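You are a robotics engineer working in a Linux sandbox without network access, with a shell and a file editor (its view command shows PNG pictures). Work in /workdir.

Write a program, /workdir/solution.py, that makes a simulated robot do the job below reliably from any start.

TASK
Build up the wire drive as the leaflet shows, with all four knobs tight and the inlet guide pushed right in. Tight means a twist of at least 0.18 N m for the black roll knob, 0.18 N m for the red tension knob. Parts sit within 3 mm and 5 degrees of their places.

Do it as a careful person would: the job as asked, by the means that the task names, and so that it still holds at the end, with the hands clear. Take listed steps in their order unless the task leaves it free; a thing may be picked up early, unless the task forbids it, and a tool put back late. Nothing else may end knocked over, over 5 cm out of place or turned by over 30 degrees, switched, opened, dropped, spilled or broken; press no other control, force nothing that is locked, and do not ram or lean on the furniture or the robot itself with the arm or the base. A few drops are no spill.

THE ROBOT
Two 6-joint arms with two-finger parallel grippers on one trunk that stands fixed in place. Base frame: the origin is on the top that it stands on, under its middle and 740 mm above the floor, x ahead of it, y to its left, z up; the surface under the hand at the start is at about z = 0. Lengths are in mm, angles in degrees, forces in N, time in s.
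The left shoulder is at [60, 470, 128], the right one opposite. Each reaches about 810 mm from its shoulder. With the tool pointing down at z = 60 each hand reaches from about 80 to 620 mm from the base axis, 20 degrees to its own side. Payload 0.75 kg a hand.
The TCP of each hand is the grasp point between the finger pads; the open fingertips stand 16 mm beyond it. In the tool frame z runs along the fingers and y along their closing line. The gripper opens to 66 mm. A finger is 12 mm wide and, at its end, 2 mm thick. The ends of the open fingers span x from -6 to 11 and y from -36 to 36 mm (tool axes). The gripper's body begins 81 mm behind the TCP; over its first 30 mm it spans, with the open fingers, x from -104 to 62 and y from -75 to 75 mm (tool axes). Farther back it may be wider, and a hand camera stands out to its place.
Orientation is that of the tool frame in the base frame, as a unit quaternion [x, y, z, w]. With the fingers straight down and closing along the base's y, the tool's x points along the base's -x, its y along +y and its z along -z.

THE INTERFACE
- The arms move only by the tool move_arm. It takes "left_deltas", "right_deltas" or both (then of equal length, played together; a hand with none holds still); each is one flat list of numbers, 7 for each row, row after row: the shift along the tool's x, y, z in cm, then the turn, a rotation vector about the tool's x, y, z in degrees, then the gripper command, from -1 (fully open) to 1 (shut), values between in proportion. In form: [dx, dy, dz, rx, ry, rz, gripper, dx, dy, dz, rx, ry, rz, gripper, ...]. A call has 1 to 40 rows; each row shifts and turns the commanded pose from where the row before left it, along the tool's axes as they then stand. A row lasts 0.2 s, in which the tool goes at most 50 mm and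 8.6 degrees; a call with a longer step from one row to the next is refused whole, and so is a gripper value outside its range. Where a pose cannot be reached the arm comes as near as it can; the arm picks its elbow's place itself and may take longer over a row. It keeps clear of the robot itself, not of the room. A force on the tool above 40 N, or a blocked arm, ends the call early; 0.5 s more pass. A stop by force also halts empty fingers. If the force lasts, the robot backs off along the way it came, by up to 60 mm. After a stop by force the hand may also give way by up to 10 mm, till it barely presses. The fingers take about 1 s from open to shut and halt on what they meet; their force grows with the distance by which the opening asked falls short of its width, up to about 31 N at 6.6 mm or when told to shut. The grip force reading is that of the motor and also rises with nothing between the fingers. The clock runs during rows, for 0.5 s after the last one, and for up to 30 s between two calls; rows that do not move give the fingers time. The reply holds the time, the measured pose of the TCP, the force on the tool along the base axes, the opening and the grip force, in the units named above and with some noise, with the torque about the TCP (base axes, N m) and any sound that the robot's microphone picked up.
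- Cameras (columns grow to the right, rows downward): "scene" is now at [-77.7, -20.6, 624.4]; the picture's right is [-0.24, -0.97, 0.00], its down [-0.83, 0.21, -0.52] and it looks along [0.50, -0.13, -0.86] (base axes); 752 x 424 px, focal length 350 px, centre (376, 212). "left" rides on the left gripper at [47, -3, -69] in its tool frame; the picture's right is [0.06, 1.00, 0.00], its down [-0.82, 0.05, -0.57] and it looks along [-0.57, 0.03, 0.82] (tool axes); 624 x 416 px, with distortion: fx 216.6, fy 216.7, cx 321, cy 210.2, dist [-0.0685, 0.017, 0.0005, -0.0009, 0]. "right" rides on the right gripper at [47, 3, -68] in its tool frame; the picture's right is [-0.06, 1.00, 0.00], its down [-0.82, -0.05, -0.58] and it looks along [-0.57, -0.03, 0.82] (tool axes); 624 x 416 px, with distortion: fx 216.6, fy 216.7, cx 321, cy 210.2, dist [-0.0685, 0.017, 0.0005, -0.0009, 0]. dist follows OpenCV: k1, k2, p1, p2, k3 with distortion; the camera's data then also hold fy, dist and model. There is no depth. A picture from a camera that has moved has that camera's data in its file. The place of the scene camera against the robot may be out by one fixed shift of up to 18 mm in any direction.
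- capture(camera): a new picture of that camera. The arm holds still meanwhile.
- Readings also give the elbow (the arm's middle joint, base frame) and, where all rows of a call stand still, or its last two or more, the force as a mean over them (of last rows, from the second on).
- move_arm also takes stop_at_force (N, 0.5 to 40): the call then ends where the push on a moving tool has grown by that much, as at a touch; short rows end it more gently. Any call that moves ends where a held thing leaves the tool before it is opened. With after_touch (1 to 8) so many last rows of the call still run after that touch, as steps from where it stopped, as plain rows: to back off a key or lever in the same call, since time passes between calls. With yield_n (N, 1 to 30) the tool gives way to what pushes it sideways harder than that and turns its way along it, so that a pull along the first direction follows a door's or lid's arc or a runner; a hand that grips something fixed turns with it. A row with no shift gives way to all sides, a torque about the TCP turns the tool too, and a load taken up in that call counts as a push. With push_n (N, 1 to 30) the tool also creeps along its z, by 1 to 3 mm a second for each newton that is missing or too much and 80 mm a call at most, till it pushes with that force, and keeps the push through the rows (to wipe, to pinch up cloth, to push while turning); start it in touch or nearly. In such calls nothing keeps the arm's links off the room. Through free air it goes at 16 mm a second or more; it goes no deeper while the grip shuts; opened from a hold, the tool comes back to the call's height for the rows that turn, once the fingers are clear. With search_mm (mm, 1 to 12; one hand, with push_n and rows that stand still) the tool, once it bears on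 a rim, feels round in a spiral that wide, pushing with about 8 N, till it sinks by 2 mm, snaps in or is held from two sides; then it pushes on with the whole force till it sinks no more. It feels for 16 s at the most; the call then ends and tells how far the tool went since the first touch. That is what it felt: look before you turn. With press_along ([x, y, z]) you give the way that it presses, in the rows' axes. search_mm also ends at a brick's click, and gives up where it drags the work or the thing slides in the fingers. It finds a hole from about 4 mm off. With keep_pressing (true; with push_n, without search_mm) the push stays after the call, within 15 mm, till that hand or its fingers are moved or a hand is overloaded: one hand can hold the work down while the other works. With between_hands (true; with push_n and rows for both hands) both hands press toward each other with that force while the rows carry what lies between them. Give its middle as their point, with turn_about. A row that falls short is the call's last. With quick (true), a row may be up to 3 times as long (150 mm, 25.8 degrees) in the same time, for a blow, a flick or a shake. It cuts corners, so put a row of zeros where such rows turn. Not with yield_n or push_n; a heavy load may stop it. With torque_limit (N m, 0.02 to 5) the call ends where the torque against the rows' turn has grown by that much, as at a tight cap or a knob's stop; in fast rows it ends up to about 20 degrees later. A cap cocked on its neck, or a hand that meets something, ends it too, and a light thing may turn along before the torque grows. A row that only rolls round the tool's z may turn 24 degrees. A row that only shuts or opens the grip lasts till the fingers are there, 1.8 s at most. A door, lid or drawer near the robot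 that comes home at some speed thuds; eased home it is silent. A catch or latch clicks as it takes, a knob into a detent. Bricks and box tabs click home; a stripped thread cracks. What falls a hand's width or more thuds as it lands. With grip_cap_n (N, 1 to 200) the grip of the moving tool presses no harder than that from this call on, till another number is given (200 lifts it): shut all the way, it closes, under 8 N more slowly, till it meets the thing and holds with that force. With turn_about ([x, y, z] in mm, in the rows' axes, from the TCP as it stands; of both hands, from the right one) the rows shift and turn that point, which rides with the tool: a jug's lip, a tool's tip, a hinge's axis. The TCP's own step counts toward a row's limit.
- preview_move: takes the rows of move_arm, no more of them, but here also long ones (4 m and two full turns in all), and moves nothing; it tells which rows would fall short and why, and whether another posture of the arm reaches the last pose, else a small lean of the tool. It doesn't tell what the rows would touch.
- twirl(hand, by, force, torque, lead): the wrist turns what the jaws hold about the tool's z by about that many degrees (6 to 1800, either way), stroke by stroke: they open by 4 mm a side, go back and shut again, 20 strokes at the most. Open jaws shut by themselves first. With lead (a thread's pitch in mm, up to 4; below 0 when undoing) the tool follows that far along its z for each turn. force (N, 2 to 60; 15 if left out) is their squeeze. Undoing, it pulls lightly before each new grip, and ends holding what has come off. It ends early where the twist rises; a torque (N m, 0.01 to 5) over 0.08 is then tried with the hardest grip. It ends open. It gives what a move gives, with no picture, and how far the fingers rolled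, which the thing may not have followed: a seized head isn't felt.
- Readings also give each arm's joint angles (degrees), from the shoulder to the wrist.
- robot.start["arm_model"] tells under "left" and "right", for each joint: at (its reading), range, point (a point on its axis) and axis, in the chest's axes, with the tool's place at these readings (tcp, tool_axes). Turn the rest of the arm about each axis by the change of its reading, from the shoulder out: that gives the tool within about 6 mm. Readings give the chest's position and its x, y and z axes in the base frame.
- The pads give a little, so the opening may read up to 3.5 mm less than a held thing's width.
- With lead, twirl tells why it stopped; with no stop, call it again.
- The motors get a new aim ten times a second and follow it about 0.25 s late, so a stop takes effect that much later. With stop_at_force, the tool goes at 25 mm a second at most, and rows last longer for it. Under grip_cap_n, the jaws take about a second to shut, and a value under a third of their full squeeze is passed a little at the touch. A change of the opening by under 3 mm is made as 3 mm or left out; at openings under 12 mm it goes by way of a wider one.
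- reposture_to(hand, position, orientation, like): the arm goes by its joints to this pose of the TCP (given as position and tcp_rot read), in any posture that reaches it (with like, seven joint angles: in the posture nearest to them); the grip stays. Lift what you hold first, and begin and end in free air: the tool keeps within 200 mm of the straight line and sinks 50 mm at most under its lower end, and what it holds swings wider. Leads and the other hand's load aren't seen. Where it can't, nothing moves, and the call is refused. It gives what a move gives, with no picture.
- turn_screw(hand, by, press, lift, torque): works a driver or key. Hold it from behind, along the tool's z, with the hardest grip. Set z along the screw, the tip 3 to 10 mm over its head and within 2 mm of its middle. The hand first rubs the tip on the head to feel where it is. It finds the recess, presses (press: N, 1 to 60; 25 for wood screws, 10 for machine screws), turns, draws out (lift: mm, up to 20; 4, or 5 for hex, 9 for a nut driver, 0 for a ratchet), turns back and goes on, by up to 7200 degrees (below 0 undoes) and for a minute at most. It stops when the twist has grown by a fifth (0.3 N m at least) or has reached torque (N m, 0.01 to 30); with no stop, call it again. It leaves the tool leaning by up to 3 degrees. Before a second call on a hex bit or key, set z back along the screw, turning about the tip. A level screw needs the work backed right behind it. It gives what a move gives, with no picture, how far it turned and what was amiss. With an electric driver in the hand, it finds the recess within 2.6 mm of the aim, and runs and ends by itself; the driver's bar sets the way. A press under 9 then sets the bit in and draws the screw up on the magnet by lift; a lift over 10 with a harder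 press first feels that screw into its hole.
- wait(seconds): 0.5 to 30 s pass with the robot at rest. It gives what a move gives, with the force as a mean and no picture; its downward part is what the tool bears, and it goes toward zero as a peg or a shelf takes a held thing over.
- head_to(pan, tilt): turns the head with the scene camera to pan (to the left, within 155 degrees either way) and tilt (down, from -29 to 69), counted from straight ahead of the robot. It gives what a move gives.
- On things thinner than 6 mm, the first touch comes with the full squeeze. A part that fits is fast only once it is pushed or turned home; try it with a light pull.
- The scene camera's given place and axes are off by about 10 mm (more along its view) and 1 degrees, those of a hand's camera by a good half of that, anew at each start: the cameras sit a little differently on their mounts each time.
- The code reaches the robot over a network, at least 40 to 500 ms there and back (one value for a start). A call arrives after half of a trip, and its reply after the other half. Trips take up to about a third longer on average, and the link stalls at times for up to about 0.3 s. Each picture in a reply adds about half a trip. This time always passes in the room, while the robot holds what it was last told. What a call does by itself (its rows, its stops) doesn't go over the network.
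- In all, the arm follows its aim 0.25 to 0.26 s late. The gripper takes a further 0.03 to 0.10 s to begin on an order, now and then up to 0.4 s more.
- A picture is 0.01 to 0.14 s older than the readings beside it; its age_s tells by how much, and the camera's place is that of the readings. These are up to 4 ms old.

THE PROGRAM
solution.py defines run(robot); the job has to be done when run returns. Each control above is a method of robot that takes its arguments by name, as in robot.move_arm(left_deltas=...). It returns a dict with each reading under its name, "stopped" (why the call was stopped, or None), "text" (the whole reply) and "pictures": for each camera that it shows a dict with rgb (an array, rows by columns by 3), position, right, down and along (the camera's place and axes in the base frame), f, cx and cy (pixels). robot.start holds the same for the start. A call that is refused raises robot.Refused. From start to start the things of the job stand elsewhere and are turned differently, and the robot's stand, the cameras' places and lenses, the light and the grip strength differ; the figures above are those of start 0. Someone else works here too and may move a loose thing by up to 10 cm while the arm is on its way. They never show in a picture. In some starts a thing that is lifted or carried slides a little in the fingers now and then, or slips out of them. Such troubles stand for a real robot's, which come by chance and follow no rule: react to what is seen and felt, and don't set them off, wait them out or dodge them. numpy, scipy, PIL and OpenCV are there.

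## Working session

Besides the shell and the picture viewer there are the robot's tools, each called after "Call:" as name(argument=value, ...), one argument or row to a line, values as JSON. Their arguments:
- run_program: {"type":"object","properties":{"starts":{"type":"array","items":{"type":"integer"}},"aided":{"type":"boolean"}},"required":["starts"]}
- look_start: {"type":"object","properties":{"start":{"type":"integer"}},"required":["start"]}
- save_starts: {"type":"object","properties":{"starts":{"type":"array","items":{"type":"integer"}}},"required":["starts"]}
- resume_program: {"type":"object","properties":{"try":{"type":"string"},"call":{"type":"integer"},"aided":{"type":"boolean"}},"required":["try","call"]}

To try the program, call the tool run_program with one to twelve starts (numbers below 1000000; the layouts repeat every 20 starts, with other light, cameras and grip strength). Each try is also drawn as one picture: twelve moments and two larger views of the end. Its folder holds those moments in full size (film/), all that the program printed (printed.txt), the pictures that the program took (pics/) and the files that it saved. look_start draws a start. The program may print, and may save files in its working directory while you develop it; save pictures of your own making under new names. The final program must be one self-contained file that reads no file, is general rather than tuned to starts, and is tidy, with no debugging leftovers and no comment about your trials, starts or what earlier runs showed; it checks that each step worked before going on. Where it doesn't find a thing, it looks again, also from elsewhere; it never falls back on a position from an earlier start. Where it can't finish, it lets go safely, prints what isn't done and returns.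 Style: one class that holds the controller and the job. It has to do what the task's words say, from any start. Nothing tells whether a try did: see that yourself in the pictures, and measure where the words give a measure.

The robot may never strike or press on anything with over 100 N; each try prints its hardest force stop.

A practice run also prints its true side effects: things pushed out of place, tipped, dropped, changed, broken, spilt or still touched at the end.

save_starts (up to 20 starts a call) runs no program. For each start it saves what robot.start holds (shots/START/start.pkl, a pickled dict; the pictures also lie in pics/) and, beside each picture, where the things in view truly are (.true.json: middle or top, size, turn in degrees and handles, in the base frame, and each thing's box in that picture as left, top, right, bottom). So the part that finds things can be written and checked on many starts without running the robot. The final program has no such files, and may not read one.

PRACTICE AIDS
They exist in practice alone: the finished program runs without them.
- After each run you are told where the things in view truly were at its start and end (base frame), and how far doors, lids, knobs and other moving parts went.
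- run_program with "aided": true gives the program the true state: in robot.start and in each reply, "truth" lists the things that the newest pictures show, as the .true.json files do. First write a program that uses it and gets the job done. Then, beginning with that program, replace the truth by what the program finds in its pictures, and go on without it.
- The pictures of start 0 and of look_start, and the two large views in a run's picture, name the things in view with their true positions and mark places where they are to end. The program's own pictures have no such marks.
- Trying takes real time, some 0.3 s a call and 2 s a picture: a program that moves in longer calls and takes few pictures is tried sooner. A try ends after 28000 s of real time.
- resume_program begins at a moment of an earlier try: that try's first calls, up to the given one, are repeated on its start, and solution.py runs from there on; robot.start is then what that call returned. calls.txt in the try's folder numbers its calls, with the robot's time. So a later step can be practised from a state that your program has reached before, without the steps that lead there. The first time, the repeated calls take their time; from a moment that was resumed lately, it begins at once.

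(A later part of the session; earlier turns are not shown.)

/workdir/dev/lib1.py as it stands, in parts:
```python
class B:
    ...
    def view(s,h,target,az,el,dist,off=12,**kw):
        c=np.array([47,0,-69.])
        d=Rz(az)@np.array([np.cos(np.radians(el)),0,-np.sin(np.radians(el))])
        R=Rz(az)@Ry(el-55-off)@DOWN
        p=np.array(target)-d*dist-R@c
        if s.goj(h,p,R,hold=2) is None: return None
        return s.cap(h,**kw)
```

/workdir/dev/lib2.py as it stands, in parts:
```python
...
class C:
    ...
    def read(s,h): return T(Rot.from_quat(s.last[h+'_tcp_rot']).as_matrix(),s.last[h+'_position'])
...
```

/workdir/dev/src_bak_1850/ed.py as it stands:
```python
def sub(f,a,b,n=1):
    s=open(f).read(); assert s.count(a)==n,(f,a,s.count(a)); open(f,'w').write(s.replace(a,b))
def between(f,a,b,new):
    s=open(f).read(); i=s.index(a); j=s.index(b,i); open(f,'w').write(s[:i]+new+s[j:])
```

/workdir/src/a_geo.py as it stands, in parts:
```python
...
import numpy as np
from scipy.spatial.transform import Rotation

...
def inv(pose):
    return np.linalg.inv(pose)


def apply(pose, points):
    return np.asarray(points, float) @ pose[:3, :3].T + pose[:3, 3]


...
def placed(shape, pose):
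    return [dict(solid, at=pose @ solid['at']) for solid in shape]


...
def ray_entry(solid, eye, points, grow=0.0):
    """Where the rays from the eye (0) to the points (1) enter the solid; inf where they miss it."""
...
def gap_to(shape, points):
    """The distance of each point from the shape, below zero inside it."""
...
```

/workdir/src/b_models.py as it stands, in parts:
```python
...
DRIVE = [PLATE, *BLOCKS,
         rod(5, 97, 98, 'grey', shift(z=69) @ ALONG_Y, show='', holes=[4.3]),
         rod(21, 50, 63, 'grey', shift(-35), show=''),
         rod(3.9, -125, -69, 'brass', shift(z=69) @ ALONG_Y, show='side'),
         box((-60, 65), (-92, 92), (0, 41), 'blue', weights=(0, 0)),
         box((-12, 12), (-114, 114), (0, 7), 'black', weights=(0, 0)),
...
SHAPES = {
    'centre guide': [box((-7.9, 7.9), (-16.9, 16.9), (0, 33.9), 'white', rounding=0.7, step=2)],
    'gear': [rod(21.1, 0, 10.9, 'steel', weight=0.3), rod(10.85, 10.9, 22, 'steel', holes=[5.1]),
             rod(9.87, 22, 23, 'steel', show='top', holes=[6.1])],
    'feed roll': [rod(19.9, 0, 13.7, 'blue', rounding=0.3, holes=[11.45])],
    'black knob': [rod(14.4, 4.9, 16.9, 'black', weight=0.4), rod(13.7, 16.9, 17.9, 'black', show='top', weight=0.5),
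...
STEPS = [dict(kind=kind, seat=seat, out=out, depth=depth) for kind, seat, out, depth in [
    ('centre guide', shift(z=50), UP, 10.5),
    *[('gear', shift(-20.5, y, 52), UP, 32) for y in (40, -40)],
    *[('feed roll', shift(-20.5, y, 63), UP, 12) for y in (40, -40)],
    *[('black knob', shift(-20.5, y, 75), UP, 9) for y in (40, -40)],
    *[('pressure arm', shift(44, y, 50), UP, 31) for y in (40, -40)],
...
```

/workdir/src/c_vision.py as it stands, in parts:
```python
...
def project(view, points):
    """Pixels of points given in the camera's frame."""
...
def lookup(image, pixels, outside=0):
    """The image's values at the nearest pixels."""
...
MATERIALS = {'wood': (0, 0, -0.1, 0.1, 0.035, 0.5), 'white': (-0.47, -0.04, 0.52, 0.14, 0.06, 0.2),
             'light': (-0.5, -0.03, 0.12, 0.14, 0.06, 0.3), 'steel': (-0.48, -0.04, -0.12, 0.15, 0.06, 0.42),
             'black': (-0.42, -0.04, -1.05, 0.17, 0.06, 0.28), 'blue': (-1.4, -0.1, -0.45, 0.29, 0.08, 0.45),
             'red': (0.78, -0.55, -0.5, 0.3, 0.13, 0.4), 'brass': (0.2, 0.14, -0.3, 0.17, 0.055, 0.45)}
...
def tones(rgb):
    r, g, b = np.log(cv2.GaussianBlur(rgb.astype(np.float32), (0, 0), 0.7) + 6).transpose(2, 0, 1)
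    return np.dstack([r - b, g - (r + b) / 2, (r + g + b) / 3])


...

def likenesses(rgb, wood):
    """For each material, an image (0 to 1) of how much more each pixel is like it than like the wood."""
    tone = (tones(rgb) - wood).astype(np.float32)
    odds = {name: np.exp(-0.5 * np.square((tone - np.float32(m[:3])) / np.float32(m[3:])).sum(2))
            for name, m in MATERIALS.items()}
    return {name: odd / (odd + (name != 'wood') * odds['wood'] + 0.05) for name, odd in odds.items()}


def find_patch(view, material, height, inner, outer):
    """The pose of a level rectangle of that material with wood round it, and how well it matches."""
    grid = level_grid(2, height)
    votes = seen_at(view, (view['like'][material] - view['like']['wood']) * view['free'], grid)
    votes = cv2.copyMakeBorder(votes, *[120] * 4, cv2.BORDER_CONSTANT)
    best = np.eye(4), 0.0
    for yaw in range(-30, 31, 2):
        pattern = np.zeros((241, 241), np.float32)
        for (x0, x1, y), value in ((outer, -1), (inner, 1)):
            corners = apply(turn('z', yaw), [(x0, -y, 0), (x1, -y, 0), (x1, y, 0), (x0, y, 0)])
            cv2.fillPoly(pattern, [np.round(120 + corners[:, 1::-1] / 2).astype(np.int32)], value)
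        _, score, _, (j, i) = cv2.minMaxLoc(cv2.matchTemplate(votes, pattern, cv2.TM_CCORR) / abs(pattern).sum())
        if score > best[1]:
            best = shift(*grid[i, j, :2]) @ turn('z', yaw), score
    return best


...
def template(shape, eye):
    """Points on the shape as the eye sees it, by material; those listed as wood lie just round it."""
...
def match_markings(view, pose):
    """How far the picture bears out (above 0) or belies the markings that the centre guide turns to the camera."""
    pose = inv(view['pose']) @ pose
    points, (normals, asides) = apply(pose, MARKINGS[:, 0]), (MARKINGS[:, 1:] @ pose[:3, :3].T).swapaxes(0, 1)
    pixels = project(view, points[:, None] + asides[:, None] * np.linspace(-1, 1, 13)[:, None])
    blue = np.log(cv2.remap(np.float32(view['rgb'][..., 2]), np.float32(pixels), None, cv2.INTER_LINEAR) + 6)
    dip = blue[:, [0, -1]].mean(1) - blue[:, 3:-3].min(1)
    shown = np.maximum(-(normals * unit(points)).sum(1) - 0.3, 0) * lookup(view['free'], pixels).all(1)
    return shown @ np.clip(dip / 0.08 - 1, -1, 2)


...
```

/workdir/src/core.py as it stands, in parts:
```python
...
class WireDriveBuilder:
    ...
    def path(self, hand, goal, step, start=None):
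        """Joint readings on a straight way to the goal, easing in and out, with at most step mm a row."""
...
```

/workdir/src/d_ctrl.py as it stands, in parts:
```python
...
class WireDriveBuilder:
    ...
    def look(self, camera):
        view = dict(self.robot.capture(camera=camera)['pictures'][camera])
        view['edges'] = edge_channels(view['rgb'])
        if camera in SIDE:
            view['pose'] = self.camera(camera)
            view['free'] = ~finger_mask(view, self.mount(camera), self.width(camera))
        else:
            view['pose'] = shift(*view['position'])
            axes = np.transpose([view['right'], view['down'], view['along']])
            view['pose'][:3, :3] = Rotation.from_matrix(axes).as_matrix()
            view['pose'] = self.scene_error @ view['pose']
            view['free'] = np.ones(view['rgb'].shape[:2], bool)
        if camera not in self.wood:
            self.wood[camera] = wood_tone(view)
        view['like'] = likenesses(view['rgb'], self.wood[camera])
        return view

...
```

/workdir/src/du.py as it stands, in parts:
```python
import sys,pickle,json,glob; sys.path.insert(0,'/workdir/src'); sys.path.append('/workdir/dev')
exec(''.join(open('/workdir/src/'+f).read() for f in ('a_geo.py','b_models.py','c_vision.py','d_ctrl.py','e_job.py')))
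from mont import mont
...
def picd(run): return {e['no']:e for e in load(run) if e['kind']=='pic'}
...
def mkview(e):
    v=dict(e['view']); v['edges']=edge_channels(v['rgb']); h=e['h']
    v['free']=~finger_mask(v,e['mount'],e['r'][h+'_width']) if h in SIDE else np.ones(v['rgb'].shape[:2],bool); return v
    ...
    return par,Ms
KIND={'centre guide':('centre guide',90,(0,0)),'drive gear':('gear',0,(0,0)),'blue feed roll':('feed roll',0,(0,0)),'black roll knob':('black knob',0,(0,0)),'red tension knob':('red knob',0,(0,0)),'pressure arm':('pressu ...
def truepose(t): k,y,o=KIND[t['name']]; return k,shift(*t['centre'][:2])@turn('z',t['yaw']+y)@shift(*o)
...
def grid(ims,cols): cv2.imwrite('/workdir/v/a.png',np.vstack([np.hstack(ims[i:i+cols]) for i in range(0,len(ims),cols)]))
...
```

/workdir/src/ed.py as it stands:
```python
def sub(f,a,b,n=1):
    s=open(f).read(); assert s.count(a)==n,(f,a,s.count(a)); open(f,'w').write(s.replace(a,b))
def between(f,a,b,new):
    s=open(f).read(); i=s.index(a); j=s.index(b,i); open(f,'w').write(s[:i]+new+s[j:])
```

View /workdir/v/a.png

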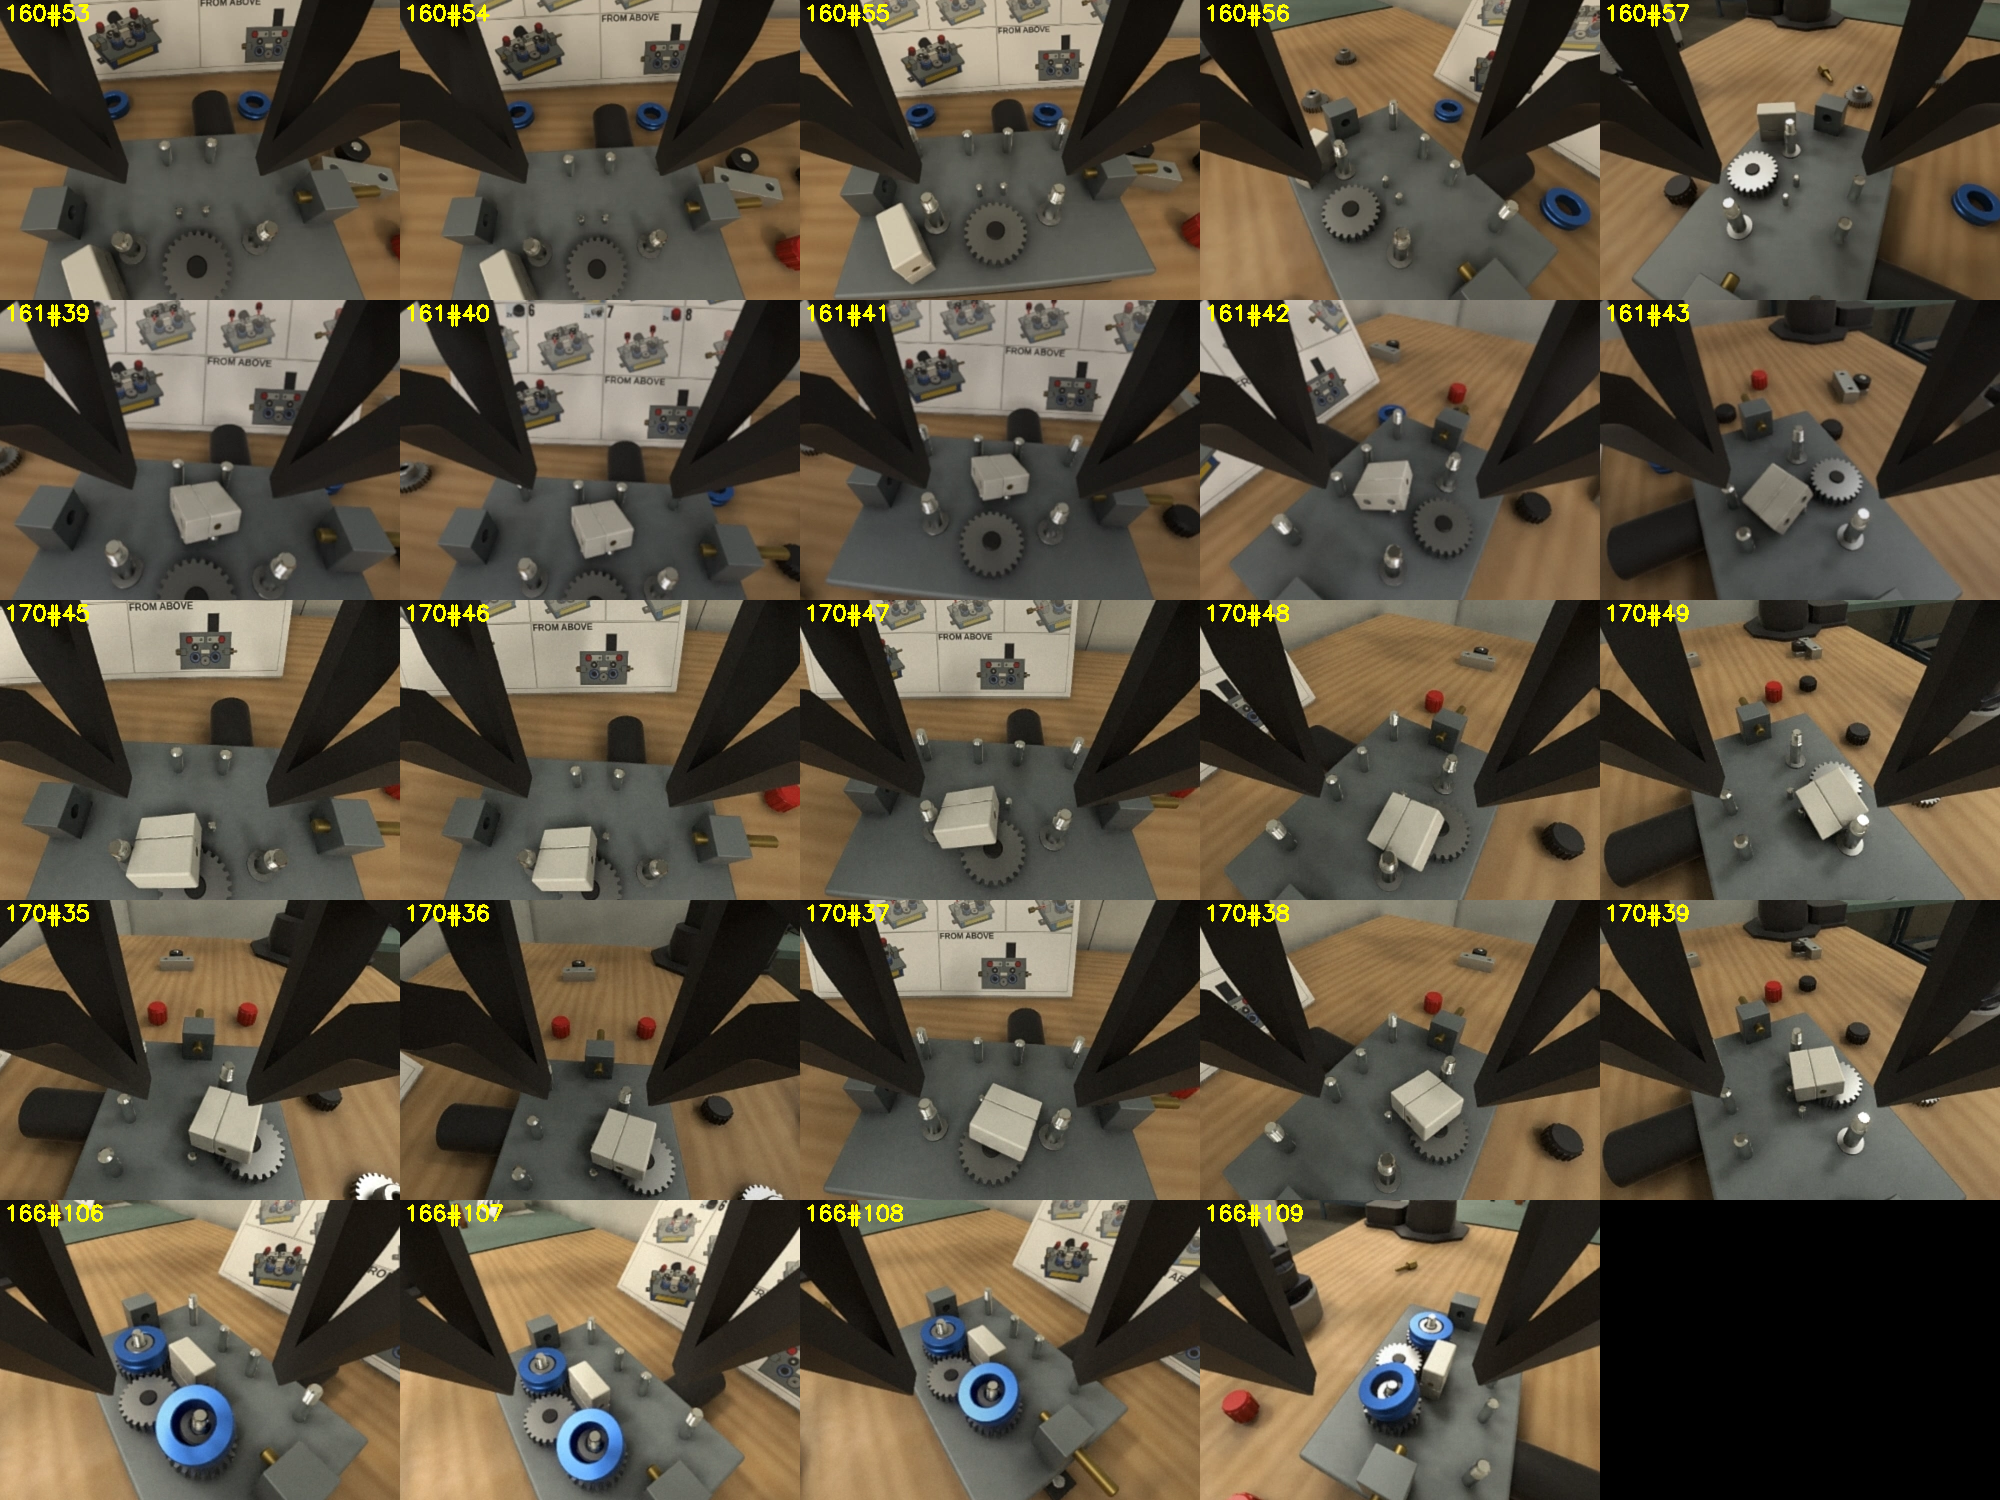

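```bash
cd /workdir/src; cp -r /workdir/src /workdir/dev/src_bak_2030; python - <<'E'
from ed import *
between('c_vision.py','''def covered(view, shape):''','''def template(''','''def ranges(view, shape):
    """For each solid, grown a little, a quarter-size image of its depth before the camera (inf where it is not)."""
    rows, columns = view['free'].shape
    pixels = np.mgrid[1.5:columns:4, 1.5:rows:4].T
    matrix = np.array([[view['f'], 0, view['cx']], [0, view.get('fy', view['f']), view['cy']], [0, 0, 1]])
    rays = cv2.undistortPoints(pixels.reshape(-1, 1, 2), matrix, np.array(view.get('dist', np.zeros(5)), float))
    points = apply(view['pose'], np.c_[rays[:, 0], np.ones(len(rays))])
    return np.array([ray_entry(solid, view['pose'][:3, 3], points, 3).reshape(pixels.shape[:2]) for solid in shape])


def covered(view, shape):
    """True where the shape lies in the picture, with a little to spare."""
    return cv2.resize(np.float32(ranges(view, shape).min(0) < 1000), view['free'].shape[::-1]) > 0.3


''')
s=open('c_vision.py').read().rstrip()+'''


def strangeness(view, kind, built):
    """Images of how far each pixel speaks for (1) or against (-1) a stray part before the drive, and of its depth."""
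    colours, depths = {solid['colour'] for solid in SHAPES[kind]}, ranges(view, built)
    depth, behind = (cv2.resize(np.float32(image), view['free'].shape[::-1], interpolation=cv2.INTER_NEAREST)
                     for image in (depths.min(0), np.where(depths.min(0) < 1000, depths.argmin(0), -1)))
    tone, plate = tones(view['rgb']), cv2.erode(np.uint8(behind == 0), np.ones((13, 13))) > 0
    strange = 1 - np.exp(-0.5 * np.square((tone - np.median(tone[plate & view['free']], 0)) / (0.2, 0.08, 0.25)).sum(2))
    like = np.minimum(1, sum(view['like'][colour] + view['like'][colour + ' wall'] for colour in colours))
    alike = [n for n, solid in enumerate(built) if n and solid['colour'] in colours]
    votes = 2 * like * np.where(behind < 0, 1, strange) - 1
    return votes * view['free'] * ~np.isin(behind, alike), depth
'''
open('c_vision.py','w').write(s)
E
cat > /tmp/h.py <<'E'
import sys; sys.path.insert(0,'/workdir/src')
from du import *
ims=[]
for r,n,kind,nf in [('035_start160',53,'centre guide',0),('035_start161',39,'centre guide',0),('035_start170',45,'centre guide',0),('033_start170',35,'centre guide',0),('035_start166',106,'feed roll',4)]:
    P=picd(r); built=DRIVE+sum((placed(SHAPES[s['kind']],s['seat']) for s in STEPS[:nf]),[])
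    ns=[k for k in range(n-1,n+9) if 'drive' in P.get(k,{})][:5]
    for k in ns:
        e=P[k]; v=mkview(e); v['like']=likenesses(v['rgb'],e['wood']); v['pose']=inv(e['drive'])@e['cam']
        S,_=strangeness(v,kind,built); im=np.dstack([np.uint8(127+127*S)]*3)[::-1,::-1][60:360,112:512]; im=np.ascontiguousarray(im); cv2.putText(im,r[-3:]+'#%d'%k,(4,20),0,.7,(0,255,255),2); ims.append(im)
    while len(ims)%5: ims.append(ims[0]*0)
grid(ims,5)
E
python /tmp/h.py
```

```text
(no output)
```

View /workdir/v/a.png

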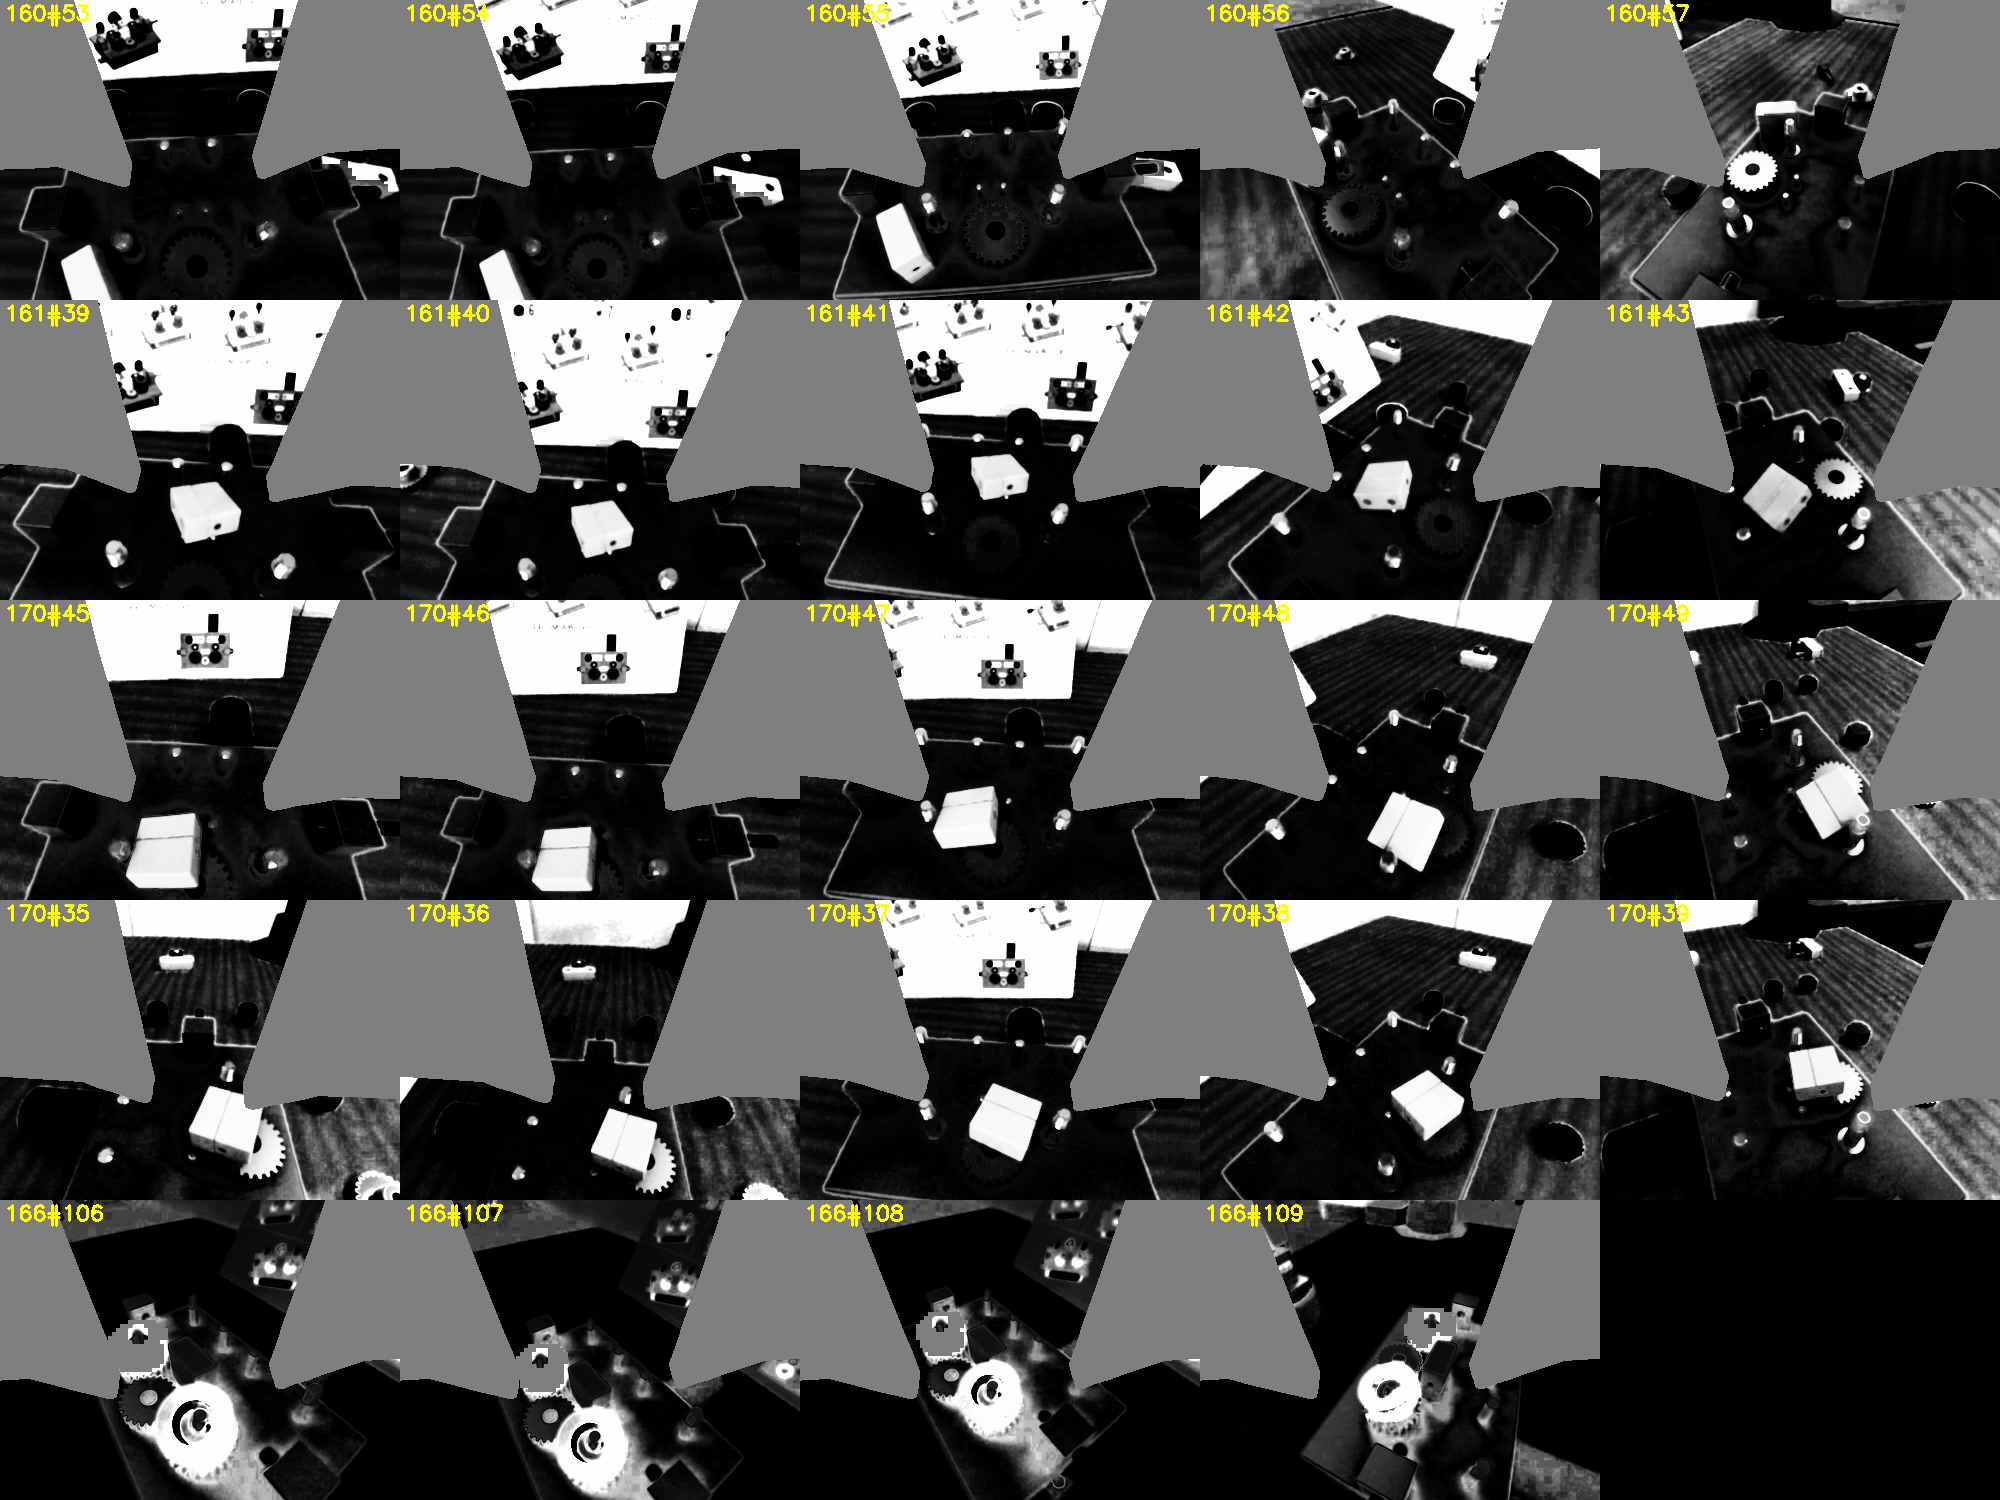

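```bash
cd /workdir/src; python - <<'E'
from ed import *
s=open('c_vision.py').read(); s=s[:s.index('def strangeness')]+'''def stray_votes(view, kind, built, points):
    """For each point, how far the picture speaks for (1) or against (-1) a stray part of that kind being there."""
    colours, depths = {solid['colour'] for solid in SHAPES[kind]}, ranges(view, built)
    behind, tone = np.where(depths.min(0) < 1000, depths.argmin(0), -1), tones(view['rgb']) - view['wood']
    plate = np.median(tone[1::4, 1::4][(behind == 0) & view['free'][1::4, 1::4]], axis=0)
    own = sum(odds(tone, MATERIALS[colour + side]) for colour in colours for side in ('', ' wall'))
    ground = odds(tone, (*plate, 0.15, 0.06, 0.25)) + odds(tone, MATERIALS['wood']) + 0.1
    alike = np.isin(behind, [n for n, solid in enumerate(built) if solid['colour'] in colours])
    seen = apply(inv(view['pose']), points)
    pixels = project(view, seen)
    telling = seen[:, 2] < lookup(np.where(alike, 0, depths.min(0)), (pixels - 1.5) / 4)
    return lookup((own - ground) / (own + ground) * view['free'], pixels) * telling


def find_stray(views, kind, built):
    """Points that fill a part which lies anyhow on the drive, from pictures placed in the drive's frame."""
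    grid = np.moveaxis(np.mgrid[-75:85:3, -115:116:3, 52:120:3], 0, -1)
    points = grid.reshape(-1, 3)
    votes = np.array([stray_votes(view, kind, built, points) for view in views])
    filled = (np.minimum(votes, 3 * votes).sum(0) > 1) & (gap_to(built, points) > 1)
    lumps, _ = ndimage.label(ndimage.binary_opening(filled.reshape(grid.shape[:3])))
    return grid[lumps == 1 + np.bincount(lumps.ravel(), minlength=2)[1:].argmax()]
'''
open('c_vision.py','w').write(s)
between('c_vision.py','def likenesses(','def find_patch','''def odds(tone, material):
    return np.exp(-0.5 * np.square((tone - np.float32(material[:3])) / np.float32(material[3:])).sum(2))


def likenesses(rgb, wood):
    """For each material, an image (0 to 1) of how much more each pixel is like it than like the wood."""
    tone = (tones(rgb) - wood).astype(np.float32)
    fits = {name: odds(tone, material) for name, material in MATERIALS.items()}
    return {name: fit / (fit + (name != 'wood') * fits['wood'] + 0.05) for name, fit in fits.items()}


''')
sub('a_geo.py','from scipy.spatial','from scipy import ndimage\nfrom scipy.spatial')
sub('d_ctrl.py',"        view['like'] = likenesses(view['rgb'], self.wood[camera])\n","        view['wood'], view['like'] = self.wood[camera], likenesses(view['rgb'], self.wood[camera])\n")
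E
cat > /tmp/h.py <<'E'
import sys,time; sys.path.insert(0,'/workdir/src')
from du import *
ims=[]
for r,n,kind,nf in [('035_start160',53,'centre guide',0),('035_start161',39,'centre guide',0),('035_start170',45,'centre guide',0),('033_start170',35,'centre guide',0),('035_start166',106,'feed roll',4)]:
    P=picd(r); built=DRIVE+sum((placed(SHAPES[s['kind']],s['seat']) for s in STEPS[:nf]),[])
    ns=[k for k in range(n-1,n+9) if 'drive' in P.get(k,{})][:5]; V=[]
    for k in ns:
        e=P[k]; v=mkview(e); v['wood']=e['wood']; v['pose']=inv(e['drive'])@e['cam']; V.append(v)
    t=time.time(); lump=find_stray(V,kind,built); print(r,len(lump),lump.mean(0),np.ptp(lump,axis=0),time.time()-t)
    for k,v in zip(ns,V):
        im=v['rgb'][...,::-1].copy()
        for u in project(v,apply(inv(v['pose']),lump)): cv2.circle(im,tuple(map(int,u)),0,(0,0,255),-1)
        im=np.ascontiguousarray(im[::-1,::-1][60:360,112:512]); cv2.putText(im,r[-3:]+'#%d'%k,(4,20),0,.7,(0,255,255),2); ims.append(im)
    while len(ims)%5: ims.append(ims[0]*0)
grid(ims,5)
E
python /tmp/h.py
```

```text
035_start160 282 [-40.66  54.43  83.16] [33 30 21] 0.600792407989502
035_start161 1092 [14.52 -2.05 68.89] [42 42 42] 0.5451512336730957
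035_start170 1257 [-19.3   17.58  76.94] [36 36 57] 0.5317728519439697
033_start170 1074 [-19.64  -8.09  77.71] [39 39 54] 0.5322694778442383
035_start166 721 [-19.73 -46.3   87.09] [42 51 51] 0.5337159633636475
```

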